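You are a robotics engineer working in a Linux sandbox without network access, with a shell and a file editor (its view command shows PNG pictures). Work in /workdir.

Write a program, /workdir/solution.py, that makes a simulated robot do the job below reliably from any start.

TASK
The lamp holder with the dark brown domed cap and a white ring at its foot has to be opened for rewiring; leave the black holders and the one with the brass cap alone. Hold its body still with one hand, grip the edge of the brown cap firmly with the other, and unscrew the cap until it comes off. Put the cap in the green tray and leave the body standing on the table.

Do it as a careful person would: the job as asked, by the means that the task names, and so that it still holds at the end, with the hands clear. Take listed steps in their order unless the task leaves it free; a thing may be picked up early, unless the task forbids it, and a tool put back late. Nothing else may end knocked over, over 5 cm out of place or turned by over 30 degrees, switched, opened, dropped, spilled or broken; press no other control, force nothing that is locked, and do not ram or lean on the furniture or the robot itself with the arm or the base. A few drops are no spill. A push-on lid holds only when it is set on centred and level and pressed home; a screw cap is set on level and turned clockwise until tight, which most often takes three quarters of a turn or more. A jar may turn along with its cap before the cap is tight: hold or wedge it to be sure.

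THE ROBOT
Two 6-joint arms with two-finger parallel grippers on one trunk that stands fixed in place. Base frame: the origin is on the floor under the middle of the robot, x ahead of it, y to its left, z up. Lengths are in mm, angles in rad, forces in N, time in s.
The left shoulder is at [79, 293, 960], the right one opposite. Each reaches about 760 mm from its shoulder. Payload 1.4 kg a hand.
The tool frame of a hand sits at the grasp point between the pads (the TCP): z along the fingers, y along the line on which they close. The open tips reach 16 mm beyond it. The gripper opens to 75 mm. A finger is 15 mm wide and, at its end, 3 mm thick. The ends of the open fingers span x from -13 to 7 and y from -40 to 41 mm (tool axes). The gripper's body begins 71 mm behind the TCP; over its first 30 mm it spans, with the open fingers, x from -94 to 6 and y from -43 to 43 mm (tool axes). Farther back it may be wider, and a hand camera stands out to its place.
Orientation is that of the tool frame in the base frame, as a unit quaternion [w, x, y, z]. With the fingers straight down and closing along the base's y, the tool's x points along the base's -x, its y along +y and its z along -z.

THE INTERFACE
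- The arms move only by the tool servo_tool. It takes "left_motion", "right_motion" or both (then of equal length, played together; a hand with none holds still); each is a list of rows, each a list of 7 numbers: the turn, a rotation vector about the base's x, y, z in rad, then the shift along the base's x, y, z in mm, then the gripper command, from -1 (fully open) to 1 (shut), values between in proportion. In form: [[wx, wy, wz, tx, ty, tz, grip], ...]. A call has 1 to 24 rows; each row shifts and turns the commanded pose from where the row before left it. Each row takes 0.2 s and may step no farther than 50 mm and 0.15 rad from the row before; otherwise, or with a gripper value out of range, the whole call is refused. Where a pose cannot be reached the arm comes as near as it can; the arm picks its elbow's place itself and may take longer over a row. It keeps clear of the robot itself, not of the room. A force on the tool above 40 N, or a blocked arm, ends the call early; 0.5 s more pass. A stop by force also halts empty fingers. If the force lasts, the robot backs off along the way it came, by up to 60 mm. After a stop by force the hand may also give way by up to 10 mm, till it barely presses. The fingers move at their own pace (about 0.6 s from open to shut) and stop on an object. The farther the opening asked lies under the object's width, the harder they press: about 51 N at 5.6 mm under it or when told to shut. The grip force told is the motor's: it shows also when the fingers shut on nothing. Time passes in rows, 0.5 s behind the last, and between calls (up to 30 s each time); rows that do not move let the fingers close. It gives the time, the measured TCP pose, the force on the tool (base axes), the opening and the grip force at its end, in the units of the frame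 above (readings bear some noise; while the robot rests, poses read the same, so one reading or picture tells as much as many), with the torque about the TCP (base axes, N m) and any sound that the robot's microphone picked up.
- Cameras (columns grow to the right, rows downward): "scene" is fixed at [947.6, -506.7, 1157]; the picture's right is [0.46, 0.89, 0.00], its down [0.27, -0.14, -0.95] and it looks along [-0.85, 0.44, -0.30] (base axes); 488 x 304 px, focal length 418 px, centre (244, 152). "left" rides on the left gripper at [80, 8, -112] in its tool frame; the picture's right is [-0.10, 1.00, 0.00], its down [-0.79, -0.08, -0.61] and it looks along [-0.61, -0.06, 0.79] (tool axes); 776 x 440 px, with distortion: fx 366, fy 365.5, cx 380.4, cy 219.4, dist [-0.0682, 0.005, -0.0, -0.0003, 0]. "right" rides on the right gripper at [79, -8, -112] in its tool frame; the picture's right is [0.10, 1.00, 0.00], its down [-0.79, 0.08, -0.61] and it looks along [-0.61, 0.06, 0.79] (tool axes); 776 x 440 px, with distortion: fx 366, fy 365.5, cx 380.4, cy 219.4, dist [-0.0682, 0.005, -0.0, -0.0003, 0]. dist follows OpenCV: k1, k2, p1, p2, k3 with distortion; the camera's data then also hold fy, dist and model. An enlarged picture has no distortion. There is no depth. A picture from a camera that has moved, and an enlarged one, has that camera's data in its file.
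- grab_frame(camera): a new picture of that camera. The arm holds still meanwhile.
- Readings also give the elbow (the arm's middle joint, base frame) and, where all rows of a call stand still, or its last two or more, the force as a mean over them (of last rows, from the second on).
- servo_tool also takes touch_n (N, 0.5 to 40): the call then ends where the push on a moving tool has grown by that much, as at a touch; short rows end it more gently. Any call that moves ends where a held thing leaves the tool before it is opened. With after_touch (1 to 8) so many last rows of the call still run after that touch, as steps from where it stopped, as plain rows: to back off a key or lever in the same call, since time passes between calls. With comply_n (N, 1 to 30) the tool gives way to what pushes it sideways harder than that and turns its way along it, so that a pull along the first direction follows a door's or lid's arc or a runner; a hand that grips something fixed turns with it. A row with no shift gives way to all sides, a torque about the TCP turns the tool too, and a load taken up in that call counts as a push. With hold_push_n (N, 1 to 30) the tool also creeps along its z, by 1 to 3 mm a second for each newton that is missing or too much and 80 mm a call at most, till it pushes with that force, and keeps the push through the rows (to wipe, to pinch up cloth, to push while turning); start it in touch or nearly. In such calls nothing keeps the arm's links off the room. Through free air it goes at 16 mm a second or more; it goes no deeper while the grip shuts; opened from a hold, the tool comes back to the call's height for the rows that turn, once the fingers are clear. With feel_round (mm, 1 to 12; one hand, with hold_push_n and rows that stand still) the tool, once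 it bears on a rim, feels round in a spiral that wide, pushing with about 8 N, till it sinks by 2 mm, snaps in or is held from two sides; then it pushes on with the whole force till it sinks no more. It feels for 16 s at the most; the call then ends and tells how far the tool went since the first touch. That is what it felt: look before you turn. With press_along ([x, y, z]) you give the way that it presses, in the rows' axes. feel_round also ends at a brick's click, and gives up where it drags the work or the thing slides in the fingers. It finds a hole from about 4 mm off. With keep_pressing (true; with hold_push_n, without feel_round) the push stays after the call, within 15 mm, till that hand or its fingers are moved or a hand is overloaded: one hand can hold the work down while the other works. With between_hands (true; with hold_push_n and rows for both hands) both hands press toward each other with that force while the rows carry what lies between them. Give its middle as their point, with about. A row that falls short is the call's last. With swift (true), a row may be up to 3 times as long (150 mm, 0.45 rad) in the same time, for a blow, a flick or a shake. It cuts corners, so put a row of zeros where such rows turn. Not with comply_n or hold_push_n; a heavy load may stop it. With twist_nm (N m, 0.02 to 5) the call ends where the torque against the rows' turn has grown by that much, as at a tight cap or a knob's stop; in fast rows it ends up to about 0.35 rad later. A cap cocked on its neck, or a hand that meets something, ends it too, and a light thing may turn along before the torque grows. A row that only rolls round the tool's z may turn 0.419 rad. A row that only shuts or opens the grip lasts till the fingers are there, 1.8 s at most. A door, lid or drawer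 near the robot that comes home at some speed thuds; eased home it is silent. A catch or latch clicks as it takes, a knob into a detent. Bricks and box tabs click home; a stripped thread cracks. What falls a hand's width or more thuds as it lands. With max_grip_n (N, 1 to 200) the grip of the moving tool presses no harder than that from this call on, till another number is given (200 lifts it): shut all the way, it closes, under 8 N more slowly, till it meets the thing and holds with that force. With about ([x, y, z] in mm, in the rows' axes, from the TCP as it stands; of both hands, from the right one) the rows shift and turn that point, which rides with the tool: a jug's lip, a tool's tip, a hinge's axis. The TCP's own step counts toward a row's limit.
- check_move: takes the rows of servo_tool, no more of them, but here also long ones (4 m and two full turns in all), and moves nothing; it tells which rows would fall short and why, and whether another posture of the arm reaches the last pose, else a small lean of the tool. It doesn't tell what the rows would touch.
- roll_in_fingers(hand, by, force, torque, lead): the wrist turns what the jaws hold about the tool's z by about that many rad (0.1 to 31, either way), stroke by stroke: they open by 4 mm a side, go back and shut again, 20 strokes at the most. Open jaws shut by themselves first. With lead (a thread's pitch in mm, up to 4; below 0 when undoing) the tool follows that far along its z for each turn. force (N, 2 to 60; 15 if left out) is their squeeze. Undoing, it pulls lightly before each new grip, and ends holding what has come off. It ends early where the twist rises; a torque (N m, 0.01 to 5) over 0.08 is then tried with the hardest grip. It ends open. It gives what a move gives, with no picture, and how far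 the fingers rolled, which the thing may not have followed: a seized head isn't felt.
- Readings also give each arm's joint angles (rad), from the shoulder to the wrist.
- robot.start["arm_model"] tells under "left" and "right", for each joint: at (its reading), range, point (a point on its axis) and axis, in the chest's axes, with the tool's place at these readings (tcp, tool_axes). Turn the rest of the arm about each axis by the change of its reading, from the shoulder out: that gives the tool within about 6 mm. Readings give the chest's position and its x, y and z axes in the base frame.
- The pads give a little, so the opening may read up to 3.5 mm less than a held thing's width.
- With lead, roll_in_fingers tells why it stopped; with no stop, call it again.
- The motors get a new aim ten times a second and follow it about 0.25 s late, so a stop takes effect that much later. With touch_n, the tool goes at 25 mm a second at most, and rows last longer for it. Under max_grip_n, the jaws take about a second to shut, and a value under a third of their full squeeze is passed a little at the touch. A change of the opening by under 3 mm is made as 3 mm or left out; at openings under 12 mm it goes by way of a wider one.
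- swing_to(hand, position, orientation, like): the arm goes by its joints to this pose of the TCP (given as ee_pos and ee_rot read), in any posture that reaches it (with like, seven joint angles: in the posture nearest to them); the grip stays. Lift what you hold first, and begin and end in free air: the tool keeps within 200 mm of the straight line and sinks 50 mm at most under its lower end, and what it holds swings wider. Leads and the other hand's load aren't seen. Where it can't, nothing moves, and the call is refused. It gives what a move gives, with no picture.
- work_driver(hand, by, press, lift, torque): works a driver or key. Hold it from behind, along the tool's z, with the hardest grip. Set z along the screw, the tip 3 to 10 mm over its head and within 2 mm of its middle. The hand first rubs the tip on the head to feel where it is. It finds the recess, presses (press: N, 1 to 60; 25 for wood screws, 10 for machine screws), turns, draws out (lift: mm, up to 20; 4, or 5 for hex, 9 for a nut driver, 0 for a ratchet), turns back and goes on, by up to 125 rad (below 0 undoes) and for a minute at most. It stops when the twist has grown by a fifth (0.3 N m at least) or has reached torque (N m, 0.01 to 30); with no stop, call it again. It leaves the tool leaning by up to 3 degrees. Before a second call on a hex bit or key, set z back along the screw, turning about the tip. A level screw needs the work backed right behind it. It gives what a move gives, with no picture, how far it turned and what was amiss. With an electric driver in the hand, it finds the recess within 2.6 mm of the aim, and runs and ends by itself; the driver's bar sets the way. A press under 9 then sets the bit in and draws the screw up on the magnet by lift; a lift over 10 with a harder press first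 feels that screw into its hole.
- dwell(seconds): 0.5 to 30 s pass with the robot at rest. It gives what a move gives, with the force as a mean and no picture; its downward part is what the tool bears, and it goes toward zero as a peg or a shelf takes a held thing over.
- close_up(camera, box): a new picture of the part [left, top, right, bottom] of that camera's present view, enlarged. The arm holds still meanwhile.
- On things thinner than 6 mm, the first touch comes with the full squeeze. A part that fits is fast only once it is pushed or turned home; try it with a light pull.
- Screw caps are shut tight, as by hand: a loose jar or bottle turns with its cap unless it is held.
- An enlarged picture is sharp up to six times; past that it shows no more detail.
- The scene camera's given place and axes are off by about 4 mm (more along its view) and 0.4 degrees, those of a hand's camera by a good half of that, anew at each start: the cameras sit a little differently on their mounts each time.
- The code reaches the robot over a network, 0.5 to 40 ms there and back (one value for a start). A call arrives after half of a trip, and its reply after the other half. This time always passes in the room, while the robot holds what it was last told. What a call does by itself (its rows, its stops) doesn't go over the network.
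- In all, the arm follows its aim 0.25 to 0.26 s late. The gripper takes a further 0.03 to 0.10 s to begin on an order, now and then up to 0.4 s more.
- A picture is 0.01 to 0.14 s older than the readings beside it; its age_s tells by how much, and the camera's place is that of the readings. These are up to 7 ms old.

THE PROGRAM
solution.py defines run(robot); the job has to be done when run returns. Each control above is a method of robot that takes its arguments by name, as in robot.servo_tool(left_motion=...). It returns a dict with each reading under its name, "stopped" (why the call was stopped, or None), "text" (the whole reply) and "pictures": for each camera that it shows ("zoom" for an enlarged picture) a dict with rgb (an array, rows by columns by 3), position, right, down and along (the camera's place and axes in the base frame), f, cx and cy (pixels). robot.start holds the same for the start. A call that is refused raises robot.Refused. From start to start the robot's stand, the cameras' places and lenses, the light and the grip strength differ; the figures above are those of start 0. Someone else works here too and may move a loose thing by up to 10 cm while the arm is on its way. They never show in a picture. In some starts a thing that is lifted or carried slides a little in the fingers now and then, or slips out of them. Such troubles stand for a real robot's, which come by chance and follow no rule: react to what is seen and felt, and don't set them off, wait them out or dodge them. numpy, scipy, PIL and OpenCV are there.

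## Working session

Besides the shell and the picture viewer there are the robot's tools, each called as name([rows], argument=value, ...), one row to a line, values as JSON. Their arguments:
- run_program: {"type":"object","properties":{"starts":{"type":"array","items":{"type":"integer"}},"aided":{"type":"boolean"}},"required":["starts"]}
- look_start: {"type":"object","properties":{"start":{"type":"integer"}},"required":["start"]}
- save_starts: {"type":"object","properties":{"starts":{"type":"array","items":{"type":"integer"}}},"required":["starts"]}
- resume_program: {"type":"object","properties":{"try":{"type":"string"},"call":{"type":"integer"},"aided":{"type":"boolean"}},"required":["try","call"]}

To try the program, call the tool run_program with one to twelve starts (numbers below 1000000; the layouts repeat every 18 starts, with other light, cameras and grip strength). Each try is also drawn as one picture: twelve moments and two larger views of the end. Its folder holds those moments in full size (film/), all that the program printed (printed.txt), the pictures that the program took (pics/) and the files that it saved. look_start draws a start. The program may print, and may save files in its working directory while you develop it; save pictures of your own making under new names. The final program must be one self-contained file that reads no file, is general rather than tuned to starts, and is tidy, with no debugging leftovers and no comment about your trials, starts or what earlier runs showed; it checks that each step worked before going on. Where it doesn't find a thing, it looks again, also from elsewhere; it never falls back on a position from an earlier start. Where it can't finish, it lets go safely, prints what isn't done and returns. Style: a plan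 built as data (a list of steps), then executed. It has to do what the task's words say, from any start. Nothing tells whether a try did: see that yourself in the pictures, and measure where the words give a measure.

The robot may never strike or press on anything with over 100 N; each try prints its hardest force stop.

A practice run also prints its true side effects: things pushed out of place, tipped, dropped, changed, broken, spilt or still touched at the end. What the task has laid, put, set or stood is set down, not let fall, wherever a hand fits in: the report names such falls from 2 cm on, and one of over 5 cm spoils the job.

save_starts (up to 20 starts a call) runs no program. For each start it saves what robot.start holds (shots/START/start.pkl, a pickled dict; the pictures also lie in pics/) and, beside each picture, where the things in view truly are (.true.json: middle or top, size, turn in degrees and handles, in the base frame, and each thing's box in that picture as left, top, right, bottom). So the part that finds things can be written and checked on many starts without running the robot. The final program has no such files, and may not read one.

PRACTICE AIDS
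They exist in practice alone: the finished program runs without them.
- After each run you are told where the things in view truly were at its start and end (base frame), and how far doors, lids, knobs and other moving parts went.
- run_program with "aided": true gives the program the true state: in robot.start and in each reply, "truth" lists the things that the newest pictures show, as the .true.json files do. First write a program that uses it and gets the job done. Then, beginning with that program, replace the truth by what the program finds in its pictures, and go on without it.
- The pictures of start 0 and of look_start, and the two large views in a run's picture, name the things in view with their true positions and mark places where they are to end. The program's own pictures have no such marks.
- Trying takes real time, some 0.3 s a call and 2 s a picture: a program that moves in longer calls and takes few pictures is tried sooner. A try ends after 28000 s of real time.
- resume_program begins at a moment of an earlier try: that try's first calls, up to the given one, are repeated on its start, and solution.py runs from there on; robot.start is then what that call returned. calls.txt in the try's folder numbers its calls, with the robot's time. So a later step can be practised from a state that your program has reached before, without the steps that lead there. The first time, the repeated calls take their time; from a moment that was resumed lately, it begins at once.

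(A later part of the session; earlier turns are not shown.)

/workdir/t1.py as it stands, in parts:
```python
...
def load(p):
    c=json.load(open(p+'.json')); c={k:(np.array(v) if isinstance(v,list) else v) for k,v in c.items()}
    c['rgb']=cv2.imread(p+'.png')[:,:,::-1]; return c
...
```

View /workdir/pics/a.png

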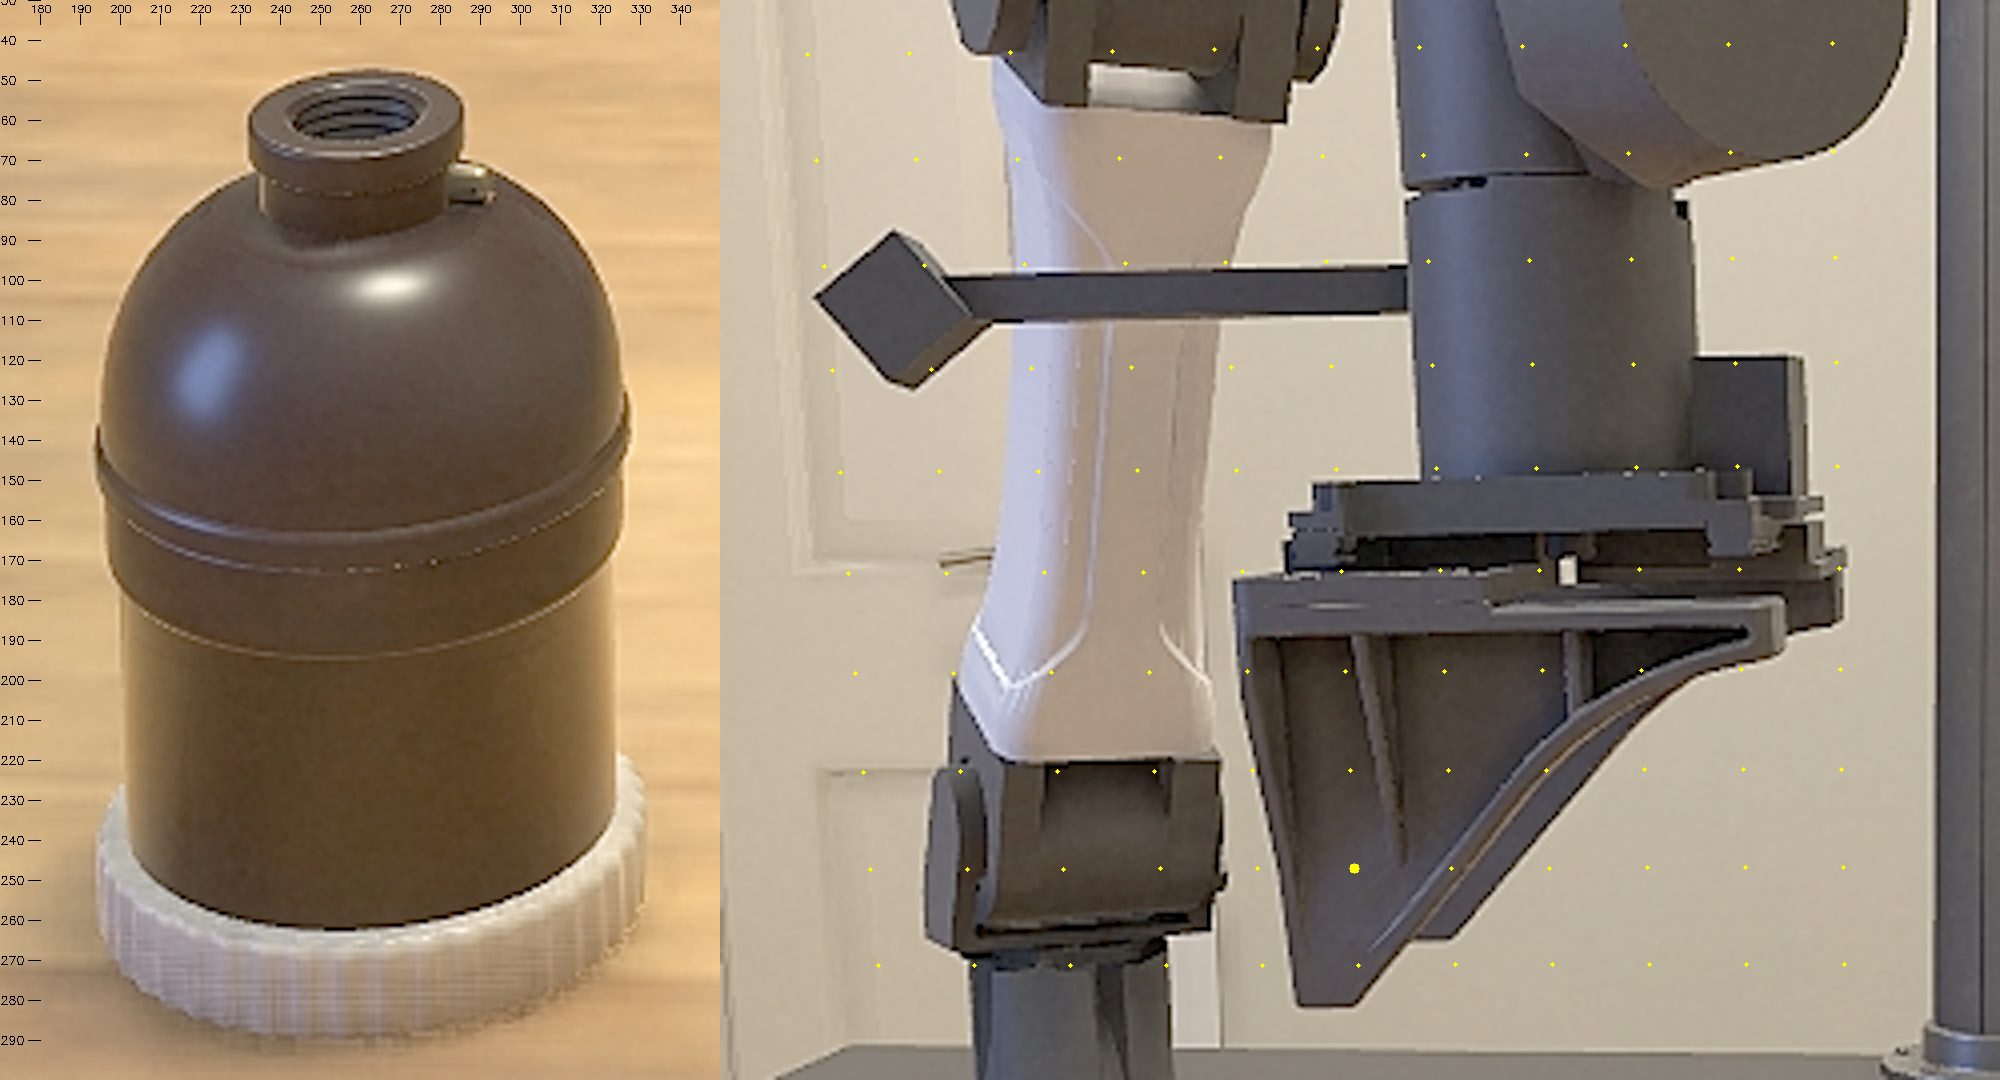

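```bash
cd /workdir; cat > kin.py <<'E'
import pickle,numpy as np
from scipy.spatial.transform import Rotation as Rot
from scipy.optimize import least_squares
S=pickle.load(open('shots/0/start.pkl','rb'))
CH=np.array(S['chest position'])
IDX=[0,1,3,4,5,6]
def rod(a,t):
    K=np.array([[0,-a[2],a[1]],[a[2],0,-a[0]],[-a[1],a[0],0]])
    return np.eye(3)+np.sin(t)*K+(1-np.cos(t))*K@K
class Arm:
    def __init__(s,side,S=S):
        m=S['arm_model'][side]
        s.at=np.array(m['at'])[IDX]; s.rng=np.array(m['range'])[IDX]; s.pt=np.array(m['point'])[IDX]+S['chest position']; s.ax=np.array(m['axis'])[IDX]
        s.ax/=np.linalg.norm(s.ax,axis=1)[:,None]
        s.tcp=np.array(m['tcp'])+S['chest position']; s.R=np.array(m['tool_axes']).T
    def fk(s,q,full=False):
        R=np.eye(3);t=np.zeros(3);P=[];A=[]
        for i in range(6):
            P.append(R@s.pt[i]+t);A.append(R@s.ax[i])
            r=rod(s.ax[i],q[i]-s.at[i]); t=t+R@(s.pt[i]-r@s.pt[i]); R=R@r
        if full: return R@s.tcp+t,R@s.R,np.array(P),np.array(A)
        return R@s.tcp+t,R@s.R
    def ik(s,p,R,q0=None):
        q=s.at.copy() if q0 is None else q0.copy()
        for it in range(100):
            t,r,P,A=s.fk(q,True)
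            e=np.r_[(p-t)/200,Rot.from_matrix(R@r.T).as_rotvec()]
            if np.abs(e).max()<1e-4: break
            J=np.vstack([np.cross(A,t-P).T/200,A.T])
            d=np.linalg.solve(J.T@J+1e-3*np.eye(6),J.T@e)
            q+=d*min(1,0.3/np.abs(d).max())
        m=np.minimum(q-s.rng[:,0],s.rng[:,1]-q)
        return q,np.abs(e).max(),m
def lean(az,th):
    "back of the hand toward azimuth az (deg); th>0: camera up (B), th<0: camera down, back toward az+180"
    R0=np.diag([-1.,1,-1])
    return rod([0,0,1],np.radians(az))@rod([0,1,0],np.radians(th))@R0
if __name__=='__main__':
    print(lean(0,40))
    for H in ([420,-90],[470,-40],[520,-90]):
      for side in ('left','right'):
        a=Arm(side)
        for th,z in ((42,785),(55,805),(-55,805)):
            out=[]
            for az in range(-180,180,15):
                q,e,m=a.ik(np.r_[H,z],lean(az,th))
                if e<1e-3 and m.min()>0: out.append(f'{az}:{np.degrees(m.min()):.0f}(j{m.argmin()})')
            print(H,side,th,' '.join(out))
E
python3 kin.py
```

```text
[[-0.76604444  0.         -0.64278761]
 [ 0.          1.          0.        ]
 [ 0.64278761  0.         -0.76604444]]
[420, -90] left 42 -165:12(j5) -150:24(j3) 60:26(j5) 75:5(j5)
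[420, -90] left 55 -165:10(j5) 60:29(j5) 75:3(j5)
[420, -90] left -55 -120:33(j4) -105:38(j4) -90:48(j4) -75:60(j4) -60:64(j3) -45:62(j3) -30:66(j3) -15:56(j4) 0:44(j4) 15:36(j4) 30:22(j3)
[420, -90] right 42 -90:14(j5) -75:35(j5) -60:29(j3) -45:8(j3) 105:7(j3) 120:28(j3) 135:35(j5) 150:15(j5)
[420, -90] right 55 -90:15(j5) -75:34(j4) -60:16(j3) 120:15(j3) 135:34(j4) 150:16(j5)
[420, -90] right -55 -60:3(j5) -45:27(j5) -30:36(j4) -15:44(j4) 0:40(j2) 15:35(j2) 30:33(j2) 45:35(j2) 60:40(j2) 75:44(j4) 90:36(j4) 105:28(j5) 120:4(j5)
[470, -40] left 42 -165:1(j5) -150:22(j5) 60:12(j3) 75:16(j5)
[470, -40] left 55 -150:23(j5) 75:16(j5)
[470, -40] left -55 -120:10(j3) -105:35(j4) -90:42(j4) -75:54(j4) -60:67(j3) -45:63(j3) -30:63(j3) -15:63(j4) 0:50(j4) 15:40(j4) 30:34(j4)
[470, -40] right 42 -90:7(j5) -75:28(j5) -60:16(j3) 120:3(j3) 135:34(j5) 150:14(j5)
[470, -40] right 55 -90:5(j5) -75:32(j5) 135:30(j3) 150:14(j5)
[470, -40] right -55 -45:27(j5) -30:36(j4) -15:44(j4) 0:55(j4) 15:53(j2) 30:51(j2) 45:52(j2) 60:57(j2) 75:47(j4) 90:38(j4) 105:33(j4) 120:8(j3)
[520, -90] left 42 
[520, -90] left 55 75:11(j5)
[520, -90] left -55 -90:44(j4) -75:55(j4) -60:65(j1) -45:67(j1) -30:66(j1) -15:63(j4) 0:50(j4) 15:40(j4)
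[520, -90] right 42 -90:17(j5) -75:25(j3) 120:15(j3) 135:23(j5) 150:2(j5)
[520, -90] right 55 -90:18(j5) -75:16(j3) 135:25(j5)
[520, -90] right -55 -60:10(j3) -45:34(j4) -30:39(j4) -15:50(j4) 0:61(j2) 15:57(j2) 30:57(j2) 45:60(j2) 60:53(j4) 75:42(j4) 90:35(j4) 105:21(j3)
```

```bash
cd /workdir; cat > devlib.py <<'E'
import numpy as np, pickle
from scipy.spatial.transform import Rotation as Rot
np.set_printoptions(precision=1,suppress=True,linewidth=160)
def rod(a,t): return Rot.from_rotvec(np.array(a,float)*t).as_matrix()
def lean(az,th): return rod([0,0,1],np.radians(az))@rod([0,1,0],np.radians(th))@np.diag([-1.,1,-1])
def proj(p,X):
    d=np.array(X)-p['position']; z=d@p['along']
    return np.stack([p['cx']+p['f']*(d@p['right'])/z, p['cy']+p['f']*(d@p['down'])/z],-1)
class Dev:
    def __init__(s,robot):
        s.r=robot; s.st=dict(robot.start); s.g={'left':-1,'right':-1}; s.log=[]
    def upd(s,r):
        s.st.update(r); return r
    def pose(s,h):
        q=s.st[h+'_ee_rot']; return np.array(s.st[h+'_ee_pos']),Rot.from_quat([*q[1:],q[0]]).as_matrix()
    def rows(s,h,p,R,v=30,w=0.12,n=None):
        p0,R0=s.pose(h); dp=np.array(p)-p0; dw=Rot.from_matrix(R@R0.T).as_rotvec()
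        n=n or max(1,int(np.ceil(max(np.linalg.norm(dp)/v,np.linalg.norm(dw)/w))))
        return [[*map(float,dw/n),*map(float,dp/n),s.g[h]]]*n
    def move(s,h,p,R,g=None,v=30,w=0.12,**k):
        if g is not None: s.g[h]=g
        rows=s.rows(h,p,R,v,w)
        for i in range(0,len(rows),24):
            r=s.upd(s.r.servo_tool(**{h+'_motion':rows[i:i+24]},**k))
            if r['stopped']: print('STOP',r['stopped']); break
        p1,R1=s.pose(h)
        print(h,'t',r['time'],'at',p1,'err',p1-p,'rot err',np.degrees(Rot.from_matrix(R1@R.T).as_rotvec()),'F',r[h+'_ft_force'],'open',r[h+'_opening'],'q',r[h+'_joint angles'])
        ex=[l for l in r['text'].split('\n') if not l.startswith(('time','left_','right_','chest')) and 'allow a turn' not in l]
        if ex: print('   ',ex)
        return r
    def zoom(s,cam,X,half,pic=None):
        p=pic or s.r.start['pictures'][cam]; u,v=proj(p,X); H,W=p['rgb'].shape[:2]
        hv=half*H/W
        u=np.clip(u,half,W-half); v=np.clip(v,hv,H-hv)
        z=s.r.close_up(camera=cam,box=[int(u-half),int(v-hv),int(u+half),int(v+hv)])['pictures']['zoom']
        s.keep(cam+'_zoom',z); return z
    def grab(s,cam):
        z=s.r.grab_frame(camera=cam)['pictures'][cam]; s.keep(cam,z); return z
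    def keep(s,name,z):
        s.log.append(dict(name=name,pic=z,st={k:v for k,v in s.st.items() if k!='pictures'}))
    def save(s): pickle.dump(s.log,open('log.pkl','wb'))
E
cat devlib.py > solution.py; cat >> solution.py <<'E'
def run(robot):
    d=Dev(robot)
    d.move('right',[300,-350,1000],lean(0,0))
    P=np.array([480,20,930.])
    d.move('left',P,lean(0,0),g=0.09)
    for i in range(3):
        r=d.upd(robot.servo_tool(left_motion=[[0,0,0,0,0,0,0.09]]*2)); print(r['left_ee_pos'],r['left_opening'])
    for i in range(4):
        r=d.upd(robot.servo_tool(left_motion=[[0,0,0,1,0,0,0.09]])); print(r['left_ee_pos'])
    for i in range(4):
        r=d.upd(robot.servo_tool(left_motion=[[0,0,0,0,0,-1,0.09]])); print(r['left_ee_pos'])
    for az in (0,45,75,-45,-90,-150):
        d.move('left',P,lean(az,0))
        d.zoom('scene',P+[0,0,75],140)
    d.move('left',P,lean(0,0),g=-1)
    d.move('left',P,lean(0,0),g=-1)
    d.zoom('scene',P+[0,0,75],140)
    d.move('left',P+[60,0,50],lean(0,-80),g=0.09)
    d.zoom('scene',P+[30,0,60],140)
    d.grab('left')
    d.save()
E
```

```text
(no output)
```

run_program(starts=[1])

```text
start 1: the program ran to its end; ended at 22 s after 31 calls; force stops 0; side effects: none; picture: runs/003_start1/film.png
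truly, at the start (base frame, mm): brown lamp holder middle [420.0, -90.0, 780.0], turned 180.0 degrees; sorting tray middle [320.0, 90.0, 774.0], turned 180.0 degrees; brown lamp holder cap middle [420.0, -90.0, 805.0], turned 180.0 degrees; sorting tray middle [478.0, 60.0, 774.0], turned 179.0 degrees; kitchen scale tare button middle [452.0, -345.0, 779.0], slid to -0.0 (shut 0.0, open 2.0); kitchen scale middle [538.0, -290.0, 769.0], turned -90.0 degrees; screwdriver middle [445.0, 399.0, 768.0], turned 0.0 degrees; dusting brush middle [670.0, -150.0, 768.0], turned -6.0 degrees; bulb carton middle [686.0, 295.0, 785.0], turned 178.0 degrees
truly, at the end (base frame, mm): brown lamp holder middle [420.0, -90.0, 780.0], turned 180.0 degrees; sorting tray middle [478.0, 60.0, 774.0], turned 179.0 degrees; brown lamp holder cap middle [420.0, -90.0, 805.0], turned 180.0 degrees; kitchen scale tare button middle [452.0, -345.0, 779.0], slid to -0.0 (shut 0.0, open 2.0); sorting tray middle [320.0, 90.0, 774.0], turned 180.0 degrees; dusting brush middle [670.0, -150.0, 768.0], turned -6.0 degrees; lot two bulb carton flap middle [685.0, 254.0, 783.0], turned to 0.0 degrees (shut 0.0, open 170.0); kitchen scale middle [538.0, -290.0, 769.0], turned -90.0 degrees; lot one bulb carton flap middle [735.0, 255.0, 783.0], turned to 0.0 degrees (shut 0.0, open 170.0); bulb carton middle [686.0, 295.0, 785.0], turned 178.0 degrees; bulb carton middle [736.0, 296.0, 785.0], turned 179.0 degrees; socket cover middle [803.0, 240.0, 775.0], turned 180.0 degrees; dashboard bulb middle [656.0, 364.0, 778.0], turned -144.0 degrees; pear bulb middle [675.0, 375.0, 775.0], turned 84.0 degrees; socket cover middle [802.0, 300.0, 777.0], turned 180.0 degrees; warning lamp middle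 [712.0, 397.0, 781.0], turned -5.0 degrees
truly, parts that move: kitchen scale tare button slides from 0 (shut) to 2 (open) mm: -0 at the start, -0 to -0 on the way, -0 at the end; lot two bulb carton flap turns from 0 (shut) to 170 (open) degrees: 0 at the start, 0 to 0 on the way, 0 at the end; lot one bulb carton flap turns from 0 (shut) to 170 (open) degrees: 0 at the start, 0 to 0 on the way, 0 at the end
far as the arm can: row 1 (row 1: joint 4 at its end (1 is at the shoulder); short by 23.0 mm and 0.052 rad)']
left t 13.5 at [441.1  41.9 934.6] err [-38.9  21.9   4.6] rot err [ -0.8  -5.4 -42.3] F [-6.3, 3.5, -2.8] open 34.5 q [0.543, 0.902, 0.0, 0.695, 1.452, 1.573, 0.588]
    ['left hand out of reach, approached as far as the arm can: row 1 (row 1: joint 4 at its end (1 is at the shoulder); short by 5.0 mm and 0.052 rad)']
left t 14.7 at [444.5  38.9 930.7] err [-35.5  18.9   0.7] rot err [ -0.6  -4.7 -59.1] F [-6.2, 2.1, -2.7] open 34.5 q [0.525, 0.908, 0.0, 0.705, 1.45, 1.562, 0.803]
    ['left hand out of reach, approached as far as the arm can: row 3 (row 3: joint 4 at its end (1 is at the shoulder); short by 6.0 mm and 0.122 rad)']
left t 15.5 at [448.5  38.3 931.6] err [-31.5  18.3   1.6] rot err [-5.1 -2.4 58.1] F [-13.1, 7.9, -6.2] open 34.5 q [0.525, 0.92, 0.0, 0.677, 1.45, 1.562, 0.756]
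    ['left hand out of reach, approached as far as the arm can: row 1 (row 1: joint 4 at its end (1 is at the shoulder); short by 4.0 mm and 0.052 rad)']
left t 16.2 at [450.   38.8 930.5] err [-30.   18.8   0.5] rot err [ -6.6  -0.6 100. ] F [-13.4, 7.5, -6.4] open 34.5 q [0.527, 0.93, 0.0, 0.66, 1.45, 1.564, 0.703]
    ['left hand out of reach, approached as far as the arm can: row 1 (row 1: joint 4 at its end (1 is at the shoulder); short by 2.0 mm and 0.052 rad)']
left t 17.1 at [445.9  39.5 929.5] err [-34.1  19.5  -0.5] rot err [ -7.1   2.8 153.3] F [0.3, 1.1, 0.2] open 34.5 q [0.538, 0.93, 0.0, 0.665, 1.45, 1.564, 0.599]
    ['left hand out of reach, approached as far as the arm can: row 2 (row 2: joint 4 at its end (1 is at the shoulder); short by 4.0 mm and 0.122 rad)']
left t 18.4 at [448.   38.5 928.9] err [-32.   18.5  -1.1] rot err [-3.3 -4.8  3.4] F [-7.1, 3.9, -4.0] open 74.5 q [0.538, 0.937, 0.0, 0.653, 1.45, 1.566, 0.599]
    ['left hand out of reach, approached as far as the arm can: row 1 (row 1: joint 4 at its end (1 is at the shoulder); short by 19.0 mm and 0.052 rad)']
left t 19.1 at [448.   38.4 928.9] err [-32.   18.4  -1.1] rot err [-3.3 -4.8  3.4] F [-7.4, 4.2, -4.1] open 74.5 q [0.538, 0.937, 0.0, 0.653, 1.45, 1.566, 0.599]
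    ['left hand out of reach, approached as far as the arm can: row 1 (row 1: joint 4 at its end (1 is at the shoulder); short by 18.0 mm and 0.052 rad)']
left t 21.8 at [525.   28.6 981.7] err [-15.    8.6   1.7] rot err [0.7 4.  2.5] F [2.3, -0.8, 2.2] open 34.5 q [0.726, 0.41, 0.0, 1.866, -0.37, 2.316, 0.218]
```

```bash
cd /workdir; cat runs/003_start1/printed.txt | cut -c1-330 | head -24; ls runs/003_start1
```

```text
right t 2.1 at [ 299.2 -349.   999.1] err [-0.8  1.  -0.9] rot err [-0.1  0.2 -0.1] F [1.0, 1.4, -0.2] open 75.0 q [-0.171, 0.063, 0.0, 1.686, 1.396, 1.573, -0.169]
left t 3.7 at [430.3  43.6 935.6] err [-49.7  23.6   5.6] rot err [-1.9 -3.4  0. ] F [0.8, -0.2, -2.0] open 34.5 q [0.555, 0.873, 0.0, 0.745, 1.452, 1.573, 0.555]
    ['left hand out of reach, approached as far as the arm can: row 5 (row 5: joint 4 at its end (1 is at the shoulder); short by 18.0 mm and 0.0 rad)']
[431.8, 42.7, 937.6] 34.5
[431.8, 42.7, 937.6] 34.5
[431.9, 42.7, 937.7] 34.5
[432.6, 42.7, 938.2]
[434.5, 42.7, 939.6]
[436.2, 42.3, 940.8]
[437.2, 42.1, 940.2]
[437.2, 42.1, 939.8]
[437.2, 42.0, 939.8]
[437.7, 42.1, 938.1]
[437.5, 41.9, 938.2]
left t 12.8 at [437.7  42.1 937.9] err [-42.3  22.1   7.9] rot err [-2.8 -4.7  0.1] F [-3.6, 1.8, -1.6] open 34.5 q [0.55, 0.888, 0.0, 0.707, 1.452, 1.573, 0.552]
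    ['left hand out of reach, approached as far as the arm can: row 1 (row 1: joint 4 at its end (1 is at the shoulder); short by 23.0 mm and 0.052 rad)']
left t 13.5 at [441.1  41.9 934.6] err [-38.9  21.9   4.6] rot err [ -0.8  -5.4 -42.3] F [-6.3, 3.5, -2.8] open 34.5 q [0.543, 0.902, 0.0, 0.695, 1.452, 1.573, 0.588]
    ['left hand out of reach, approached as far as the arm can: row 1 (row 1: joint 4 at its end (1 is at the shoulder); short by 5.0 mm and 0.052 rad)']
left t 14.7 at [444.5  38.9 930.7] err [-35.5  18.9   0.7] rot err [ -0.6  -4.7 -59.1] F [-6.2, 2.1, -2.7] open 34.5 q [0.525, 0.908, 0.0, 0.705, 1.45, 1.562, 0.803]
    ['left hand out of reach, approached as far as the arm can: row 3 (row 3: joint 4 at its end (1 is at the shoulder); short by 6.0 mm and 0.122 rad)']
left t 15.5 at [448.5  38.3 931.6] err [-31.5  18.3   1.6] rot err [-5.1 -2.4 58.1] F [-13.1, 7.9, -6.2] open 34.5 q [0.525, 0.92, 0.0, 0.677, 1.45, 1.562, 0.756]
    ['left hand out of reach, approached as far as the arm can: row 1 (row 1: joint 4 at its end (1 is at the shoulder); short by 4.0 mm and 0.052 rad)']
left t 16.2 at [450.   38.8 930.5] err [-30.   18.8   0.5] rot err [ -6.6  -0.6 100. ] F [-13.4, 7.5, -6.4] open 34.5 q [0.527, 0.93, 0.0, 0.66, 1.45, 1.564, 0.703]
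    ['left hand out of reach, approached as far as the arm can: row 1 (row 1: joint 4 at its end (1 is at the shoulder); short by 2.0 mm and 0.052 rad)']
calls.txt
film
film.png
log.pkl
pics
printed.txt
solution.py
```

```bash
cd /workdir; cat devlib.py > solution.py; cat >> solution.py <<'E'
def run(robot):
    d=Dev(robot)
    d.move('right',[300,-350,1000],lean(0,0))
    P=np.array([340,60,930.])
    d.move('left',P,lean(0,0),g=0.09)
    for i in range(2):
        r=d.upd(robot.servo_tool(left_motion=[[0,0,0,0,0,0,0.09]]*2)); print(r['left_ee_pos'],r['left_opening'])
    for i in range(4):
        r=d.upd(robot.servo_tool(left_motion=[[0,0,0,1,0,0,0.09]])); print(r['left_ee_pos'])
    for i in range(4):
        r=d.upd(robot.servo_tool(left_motion=[[0,0,0,0,0,-1,0.09]])); print(r['left_ee_pos'])
    for i in range(4):
        r=d.upd(robot.servo_tool(left_motion=[[0,0,0,0,1,0,0.09]])); print(r['left_ee_pos'])
    for az in (0,40,70,-45,-90,-145):
        d.move('left',P,lean(az,0))
        d.zoom('scene',P+[0,0,85],130)
    d.move('left',P,lean(-50,0))
    d.move('left',P,lean(0,0),g=-1)
    d.zoom('scene',P+[0,0,85],130)
    d.move('left',P+[200,-40,50],lean(0,-80),g=0.09)
    d.zoom('scene',P+[170,-40,60],130)
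    d.grab('left')
    d.save()
E
```

```text
(no output)
```

run_program(starts=[1])

```text
start 1: the program ran to its end; ended at 35 s after 34 calls; force stops 0; side effects: none; picture: runs/004_start1/film.png
truly, at the start (base frame, mm): brown lamp holder middle [420.0, -90.0, 780.0], turned 180.0 degrees; sorting tray middle [320.0, 90.0, 774.0], turned 180.0 degrees; brown lamp holder cap middle [420.0, -90.0, 805.0], turned 180.0 degrees; sorting tray middle [478.0, 60.0, 774.0], turned 179.0 degrees; kitchen scale tare button middle [452.0, -345.0, 779.0], slid to -0.0 (shut 0.0, open 2.0); kitchen scale middle [538.0, -290.0, 769.0], turned -90.0 degrees; screwdriver middle [445.0, 399.0, 768.0], turned 0.0 degrees; dusting brush middle [670.0, -150.0, 768.0], turned -6.0 degrees; bulb carton middle [686.0, 295.0, 785.0], turned 178.0 degrees
truly, at the end (base frame, mm): brown lamp holder middle [420.0, -90.0, 780.0], turned 180.0 degrees; sorting tray middle [478.0, 60.0, 774.0], turned 179.0 degrees; brown lamp holder cap middle [420.0, -90.0, 805.0], turned 180.0 degrees; kitchen scale tare button middle [452.0, -345.0, 779.0], slid to -0.0 (shut 0.0, open 2.0); dusting brush middle [670.0, -150.0, 768.0], turned -6.0 degrees; sorting tray middle [320.0, 90.0, 774.0], turned 180.0 degrees; lot two bulb carton flap middle [685.0, 254.0, 783.0], turned to 0.0 degrees (shut 0.0, open 170.0); kitchen scale middle [538.0, -290.0, 769.0], turned -90.0 degrees; lot one bulb carton flap middle [735.0, 255.0, 783.0], turned to 0.0 degrees (shut 0.0, open 170.0); bulb carton middle [686.0, 295.0, 785.0], turned 178.0 degrees; bulb carton middle [736.0, 296.0, 785.0], turned 179.0 degrees; socket cover middle [803.0, 240.0, 775.0], turned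 180.0 degrees; dashboard bulb middle [656.0, 364.0, 778.0], turned -144.0 degrees; socket cover middle [802.0, 300.0, 777.0], turned 180.0 degrees; pear bulb middle [675.0, 375.0, 775.0], turned 84.0 degrees; warning lamp middle [712.0, 397.0, 781.0], turned -5.0 degrees
truly, parts that move: kitchen scale tare button slides from 0 (shut) to 2 (open) mm: -0 at the start, -0 to -0 on the way, -0 at the end; lot two bulb carton flap turns from 0 (shut) to 170 (open) degrees: 0 at the start, 0 to 0 on the way, 0 at the end; lot one bulb carton flap turns from 0 (shut) to 170 (open) degrees: 0 at the start, 0 to 0 on the way, 0 at the end
right t 2.2 at [ 299.5 -349.   999.2] err [-0.5  1.  -0.8] rot err [-0.1  0.2 -0.1] F [-2.6, 1.5, -2.1] open 75.0 q [-0.171, 0.065, 0.0, 1.684, 1.396, 1.573, -0.168]
left t 3.6 at [338.4  61.  931.8] err [-1.6  1.   1.8] rot err [-0.1 -0.1 -0.1] F [-1.9, 2.7, -0.6] open 34.5 q [0.639, 0.51, 0.0, 1.372, 1.257, 1.571, 0.637]
[338.4, 61.0, 931.8] 34.5
[338.4, 60.9, 931.8] 34.5
[338.9, 61.2, 931.7]
[340.7, 60.1, 932.1]
[342.5, 60.0, 931.6]
[343.3, 59.6, 931.2]
[343.3, 59.5, 930.9]
[343.4, 59.3, 930.9]
[344.0, 59.5, 930.8]
[343.8, 58.9, 930.2]
[343.9, 59.6, 930.0]
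[343.7, 60.1, 929.5]
[343.0, 61.7, 927.4]
[343.2, 62.5, 927.2]
left t 14.7 at [341.8  61.3 927.6] err [ 1.8  1.3 -2.4] rot err [ 0.1  0.  -0.2] F [4.0, -1.2, 0.7] open 34.5 q [0.634, 0.527, 0.0, 1.365, 1.25, 1.571, 0.63]
left t 16.4 at [338.9  60.3 928.6] err [-1.1  0.3 -1.4] rot err [ 0.2  0.5 -0.2] F [4.0, -3.0, 0.2] open 34.5 q [0.593, 0.429, 0.0, 1.508, 1.216, 1.567, 1.288]
left t 18.2 at [339.5  59.8 929.5] err [-0.5 -0.2 -0.5] rot err [0.4 0.  0. ] F [-1.0, 1.1, -1.5] open 34.5 q [0.597, 0.335, 0.0, 1.63, 1.18, 1.578, 1.82]
left t 22.1 at [341.5  61.6 934. ] err [1.5 1.6 4. ] rot err [-0.6  0.3  1. ] F [-2.0, 1.8, -0.2] open 34.5 q [0.705, 0.557, 0.0, 1.292, 1.29, 1.56, -0.063]
left t 24.0 at [338.3  59.4 925.5] err [-1.7 -0.6 -4.5] rot err [0.7 0.9 0.2] F [-0.6, 0.6, -1.8] open 34.5 q [0.796, 0.522, 0.0, 1.382, 1.257, 1.569, -0.773]
left t 26.4 at [340.3  59.7 930.3] err [ 0.3 -0.3  0.3] rot err [-0.1  0.1 -0.2] F [4.2, -4.0, 1.3] open 34.5 q [0.826, 0.351, 0.0, 1.607, 1.182, 1.566, -1.709]
left t 29.7 at [339.1  59.1 934.1] err [-0.9 -0.9  4.1] rot err [-0.1 -0.7 -0.9] F [-5.3, 4.3, -1.6] open 34.5 q [0.735, 0.55, 0.0, 1.302, 1.281, 1.578, -0.155]
left t 31.8 at [340.7  60.3 924.8] err [ 0.7  0.3 -5.2] rot err [0.8 0.9 0.1] F [1.2, -1.2, 0.5] open 74.5 q [0.637, 0.548, 0.0, 1.347, 1.269, 1.573, 0.639]
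left t 34.7 at [540.2  17.8 989.2] err [ 0.2 -2.2  9.2] rot err [-1.  -0.8 -0.6] F [1.0, -0.7, 0.8] open 34.5 q [0.712, 0.449, 0.0, 1.873, -0.543, 2.257, 0.152]
```

```bash
cd /workdir; cat > t2.py <<'E'
import pickle,cv2,numpy as np
from devlib import *
L=pickle.load(open('runs/004_start1/log.pkl','rb'))
ims=[]
for e in L[:8]:
    im=cv2.resize(e['pic']['rgb'][:,70:420,::-1],None,fx=1.45,fy=1.45,interpolation=cv2.INTER_CUBIC)
    ims.append((255*(im/255.)**0.65).astype(np.uint8))
cv2.imwrite('pics/a.png',np.vstack([np.hstack(ims[:4]),np.hstack(ims[4:8])]))
E
python3 t2.py
```

```text
(no output)
```

View /workdir/pics/a.png

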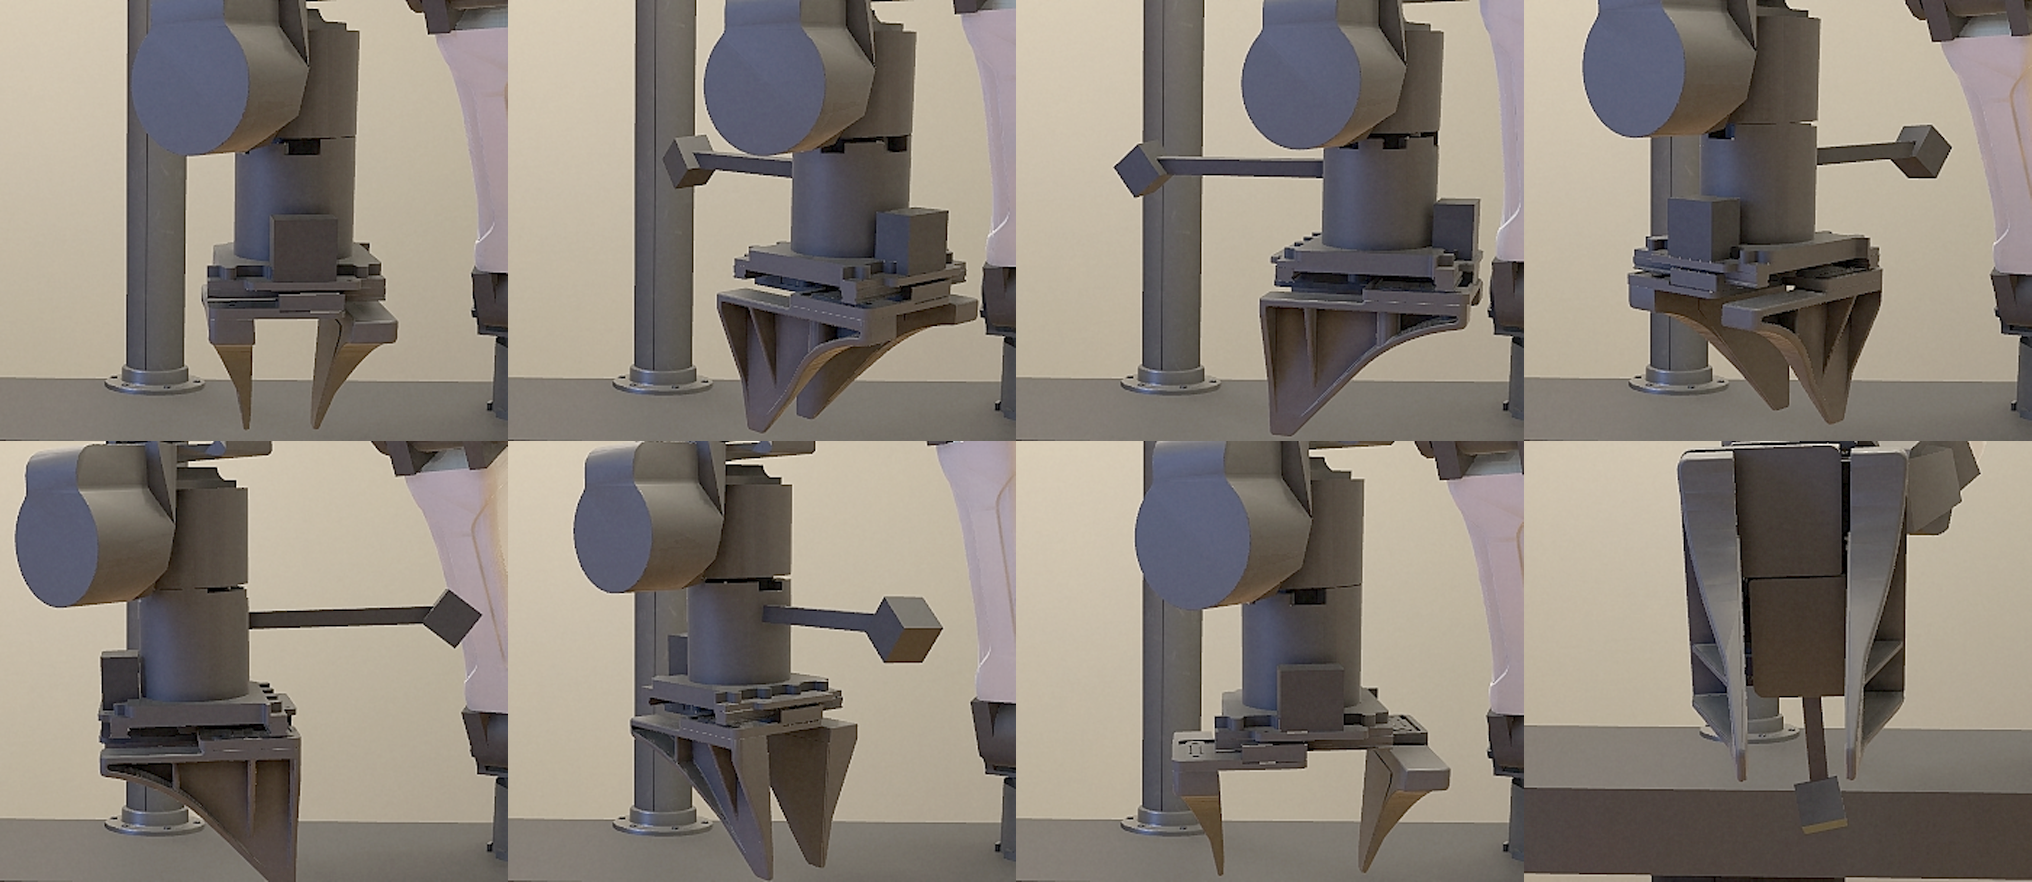

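```bash
cd /workdir; cat > t2.py <<'E'
import pickle,cv2,numpy as np
from devlib import *
L=pickle.load(open('runs/004_start1/log.pkl','rb'))
def pose(st,h):
    q=st[h+'_ee_rot']; return np.array(st[h+'_ee_pos']),Rot.from_quat([*q[1:],q[0]]).as_matrix()
ims=[]
for k,y in ((4,17.2),(2,-17.2)):
    e=L[k]; p,R=pose(e['st'],'left')
    xs=np.arange(-110,120,0.25); zs=np.arange(-170,30,0.25)
    X,Z=np.meshgrid(xs,zs); P=p+np.stack([X,0*X+y,Z],-1)@R.T
    if (R[:,1]*y)[0]<0: P=p+np.stack([X,0*X-y,Z],-1)@R.T
    uv=proj(e['pic'],P).astype(np.float32)
    im=cv2.remap(e['pic']['rgb'][:,:,::-1].copy(),uv[...,0]-.5,uv[...,1]-.5,cv2.INTER_CUBIC)
    im=(255*(im/255.)**0.6).astype(np.uint8)
    for x in range(-100,120,10):
        for z in range(-160,30,10):
            cv2.circle(im,((x+110)*4,(z+170)*4),1 if (x%50 or z%50) else 3,(0,255,255) if (x or z) else (0,0,255),-1)
    ims.append(im)
cv2.imwrite('pics/a.png',np.hstack(ims))
E
python3 t2.py
```

```text
(no output)
```

View /workdir/pics/a.png

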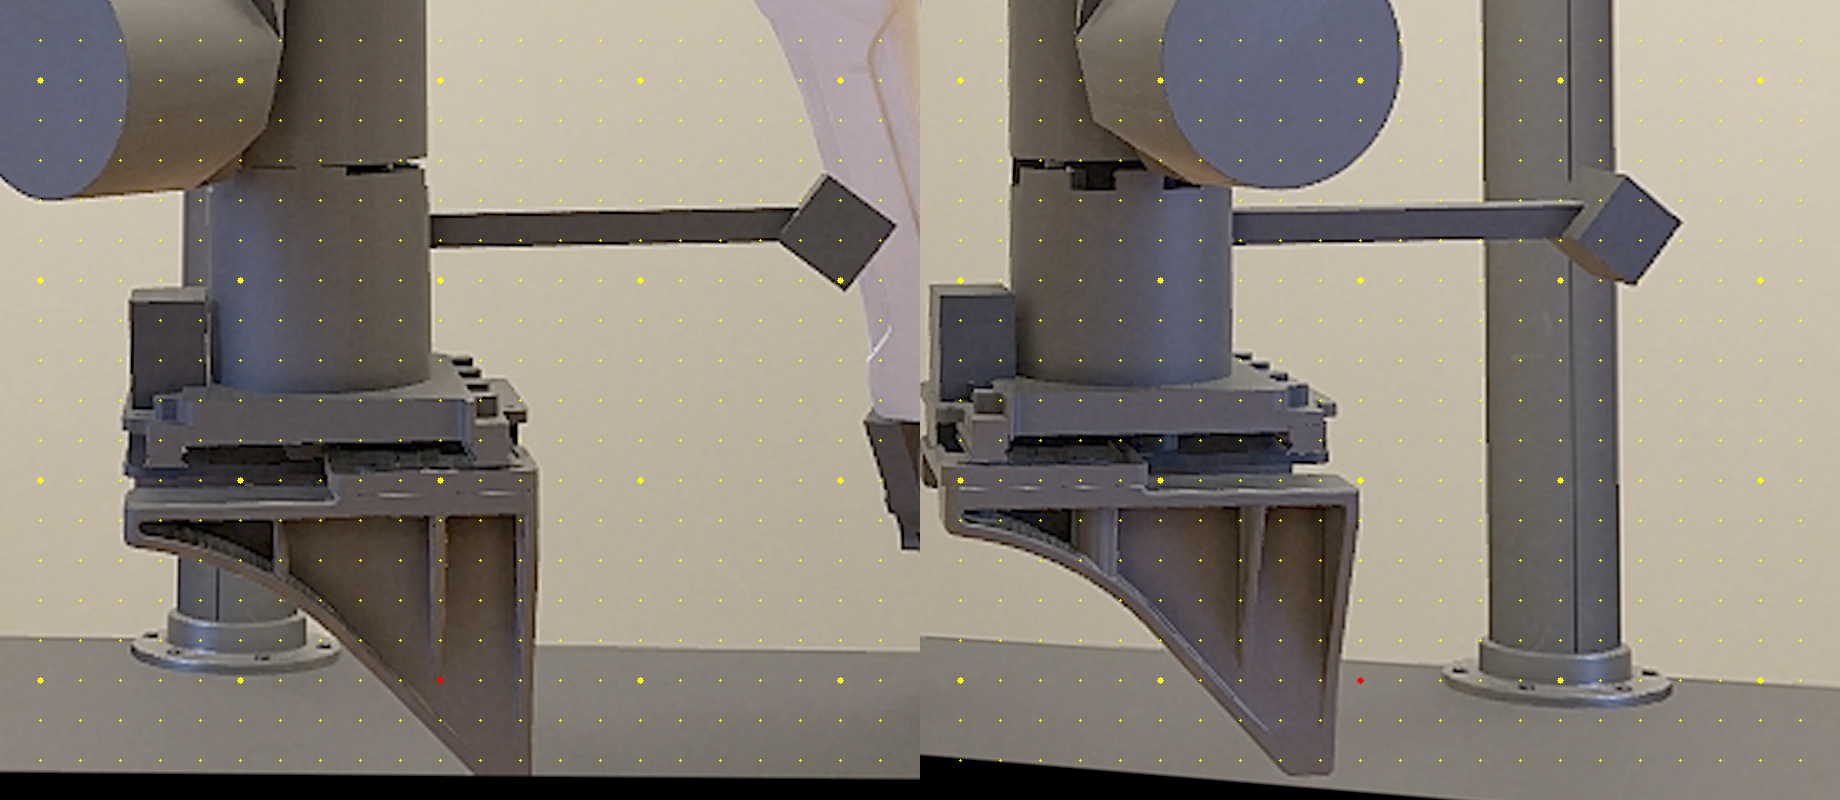

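```bash
cd /workdir; cat > geo.py <<'E'
import numpy as np
from scipy.spatial import ConvexHull,cKDTree
from kin import rod,lean,Arm
def surf(V,step=2.0):
    V=np.array(V,float);h=ConvexHull(V);P=[]
    for s in h.simplices:
        a,b,c=V[s]; n=int(max(np.linalg.norm(a-b),np.linalg.norm(a-c),np.linalg.norm(b-c))/step)+1
        i,j=np.mgrid[:n+1,:n+1]; m=i+j<=n
        P.append(a+np.outer(i[m]/n,b-a)+np.outer(j[m]/n,c-a))
    P=np.vstack(P); _,k=np.unique(np.round(P/step*1.5),axis=0,return_index=True)
    return np.vstack([P[k],V])
def box(x,y,z): return [[a,b,c] for a in x for b in y for c in z]
def hand(side,op):
    w=op/2; F=[];U=[]
    for s in (1,-1):
        th=lambda z:3+19*max(0,(16-z)/62)**1.4 if z>-46 else 22
        for poly in ([(7,16),(-5,16),(-46,-26),(7,-26)],[(7,-26),(-46,-26),(-66,-38),(-91,-46),(-91,-62),(7,-62)]):
            F.append(surf([[x,s*(w+t),z] for x,z in poly for t in (0,th(z))],1.5))
    U.append(surf(box((-94,6),(-43,43),(-64,-85)),3))
    U.append(surf(box((-94,-70),(-16,16),(-85,-108)),3))
    U.append(surf([[-44+29*np.cos(a),29*np.sin(a),z] for a in np.arange(0,6.28,.4) for z in (-85,-200)],4))
    cy=8 if side=='left' else -8
    U.append(surf(box((-16,75),(-4+cy/2,4+cy/2),(-117,-125)),2))
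    C=np.array(box((-10.5,10.5),(-10.5,10.5),(-10.5,10.5)))@rod([0,1,0],np.radians(-37.6)).T+[83,cy,-120]
    U.append(surf(C,2))
    return np.vstack(F),np.vstack(U)
def place(P,p,R): return P@R.T+p
def hold_pose(th,az=180,past=5,low=4):
    R=lean(az,th); f=-np.array([np.cos(np.radians(az)),np.sin(np.radians(az)),0])
    p=f*(past-(R@[7,0,16])@f)
    p[2]=low-min((R@[-5,0,16])[2],(R@[-91,0,-46])[2])
    return p,R
def cap_pose(th,az,past=4,zc=34):
    R=lean(az,th)
    c=np.array([7,0,16.]) if th>0 else np.array([-5,0,16.])
    if abs(th)<15: pt=np.array([1,0,16.])
    else:
        k=min(12,past/np.cos(np.radians(th))); pt=c-np.sign(th)*np.array([k,0,0])
    return np.array([0,0,zc])-R@pt,R
if __name__=='__main__':
    HF,HU=hand('right',33); CF,CU=hand('left',44)
    for th1 in (30,38,42):
        p,R=hold_pose(th1); print('hold',th1,p.round(1),'corner z',(p+R@[7,0,16])[2].round(1))
        hf,hu=place(HF,p,R),place(HU,p,R)
        T=cKDTree(np.vstack([hf,hu]))
        print('      rel',*[f'{a:5d}' for a in range(-90,91,15)])
        for th2 in (0,20,30,40,45,50,-45,-55,-62):
            o=[]
            for rel in range(-90,91,15):
                p2,R2=cap_pose(th2,rel+(0 if th2>=0 else 180))
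                c=place(np.vstack([CF,CU]),p2,R2); d=T.query(c,distance_upper_bound=40)[0].clip(0,40)
                lo=c[:,2]<70
                o.append(f'{d[lo].min():2.0f}/{d[~lo].min():2.0f}')
            print(f'{th2:4d} z{c[:,2].min():3.0f}',*o)
E
python3 geo.py
```

```text
hold 30 [-9.1  0.  20.4] corner z 10.0
      rel   -90   -75   -60   -45   -30   -15     0    15    30    45    60    75    90
   0 z 34  0/ 0  0/ 0  0/ 0  0/ 0  0/ 0  0/ 0  2/ 0  0/ 0  0/ 0  0/ 0  0/ 0  0/ 0  0/ 0
  20 z 31  0/ 0  0/ 0  0/ 0  0/ 0  0/ 0  0/ 0  5/ 0  0/ 0  0/ 0  0/ 0  0/ 0  0/ 0  0/ 0
  30 z 30  0/ 0  0/ 0  0/ 3  0/ 3  0/ 3  0/ 3  5/ 3  0/ 3  0/ 1  0/ 0  0/ 1  0/ 0  0/ 0
  40 z 22  0/ 0  0/ 1  0/ 7  0/ 6  0/ 6  1/ 5  6/ 5  1/ 5  0/ 4  0/ 4  0/ 3  0/ 1  0/ 0
  45 z 13  0/ 0  0/ 1  0/13  0/15  0/13  1/13  6/13  1/ 9  0/ 6  0/ 5  0/ 5  0/ 1  0/ 0
  50 z  4  0/ 0  0/ 6  0/17  0/27  0/25  1/24  7/24  1/20  0/17  0/15  0/16  0/ 6  0/ 0
 -45 z 30  0/ 0  0/ 0  0/ 0  0/ 0  0/ 0  1/ 0  6/ 0  1/ 0  0/ 0  0/ 0  0/ 0  0/ 0  0/ 0
 -55 z 30  0/ 0  0/ 1  0/ 2  0/ 1  0/ 0  2/ 0  7/ 0  2/ 0  0/ 0  0/ 0  0/ 0  0/ 0  0/ 0
 -62 z 16  0/ 0  0/ 1  0/ 5  0/11  0/11  2/ 8  8/ 7  2/ 8  0/ 5  0/ 3  0/ 3  0/ 1  0/ 0
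hold 38 [-10.4   0.   23.8] corner z 15.5
      rel   -90   -75   -60   -45   -30   -15     0    15    30    45    60    75    90
   0 z 34  0/ 3  0/ 3  0/ 0  0/ 1  0/ 0  0/ 0  3/ 1  0/ 0  0/ 0  0/ 1  0/ 0  0/ 0  0/ 0
  20 z 31  0/ 0  0/ 1  0/ 1  0/ 0  0/ 0  0/ 0  5/ 0  0/ 0  0/ 0  0/ 0  0/ 0  0/ 1  0/ 0
  30 z 30  0/ 0  0/ 3  0/ 1  0/ 0  0/ 0  1/ 0  6/ 0  1/ 0  0/ 0  0/ 0  0/ 1  0/ 1  0/ 0
  40 z 22  0/ 0  0/ 7  0/15  0/19  0/21  1/22  6/23  1/18  0/12  0/ 7  0/ 3  0/ 0  0/ 0
  45 z 13  0/ 0  0/ 8  0/18  0/29  0/33  2/34  7/35  2/30  0/25  0/20  0/15  0/ 8  0/ 0
  50 z  4  0/ 0  0/10  0/22  0/33  0/40  2/40  7/40  2/40  0/37  0/32  0/22  0/10  0/ 0
 -45 z 30  0/ 0  0/ 0  0/ 0  0/ 0  0/ 1  2/ 1  7/ 0  2/ 1  0/ 0  0/ 0  0/ 0  0/ 0  0/ 0
 -55 z 30  0/ 0  0/ 7  0/10  0/14  0/16  2/18  7/15  2/11  0/ 8  0/ 3  0/ 1  0/ 0  0/ 0
 -62 z 16  0/ 0  0/ 8  0/11  0/16  0/22  2/27  7/23  2/19  0/15  0/13  0/11  0/ 8  0/ 0
hold 42 [-10.9   0.   30.7] corner z 23.5
      rel   -90   -75   -60   -45   -30   -15     0    15    30    45    60    75    90
   0 z 34  0/ 2  0/ 5  0/ 5  0/ 1  0/ 0  0/ 0  0/ 0  0/ 0  0/ 1  0/ 3  0/ 5  0/ 5  0/ 2
  20 z 31  0/ 0  0/ 5  0/ 5  0/ 0  0/ 0  0/ 0  1/ 0  0/ 0  0/ 0  0/ 0  0/ 2  0/ 5  0/ 0
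  30 z 30  0/ 0  0/ 5  0/11  0/10  0/ 8  0/ 8  2/ 8  0/ 4  0/ 1  0/ 1  0/ 0  0/ 0  0/ 0
  40 z 22  0/ 0  0/ 6  0/15  0/24  0/31  0/33  3/34  0/28  0/23  0/17  0/11  0/ 5  0/ 0
  45 z 13  0/ 0  0/ 7  0/18  0/28  0/36  0/40  3/40  0/40  0/35  0/28  0/18  0/ 7  0/ 0
  50 z  4  0/ 1  0/11  0/22  0/32  0/40  0/40  3/40  0/40  0/40  0/32  0/22  0/11  0/ 1
 -45 z 30  0/ 0  0/ 1  0/ 3  0/ 6  0/ 9  0/11  3/11  0/ 8  0/ 3  0/ 0  0/ 0  0/ 0  0/ 0
 -55 z 30  0/ 0  0/ 6  0/ 9  0/13  0/18  0/24  3/26  0/22  0/18  0/13  0/ 8  0/ 4  0/ 0
 -62 z 16  0/ 0  0/ 7  0/10  0/15  0/20  0/26  3/32  0/26  0/20  0/15  0/10  0/ 7  0/ 0
```

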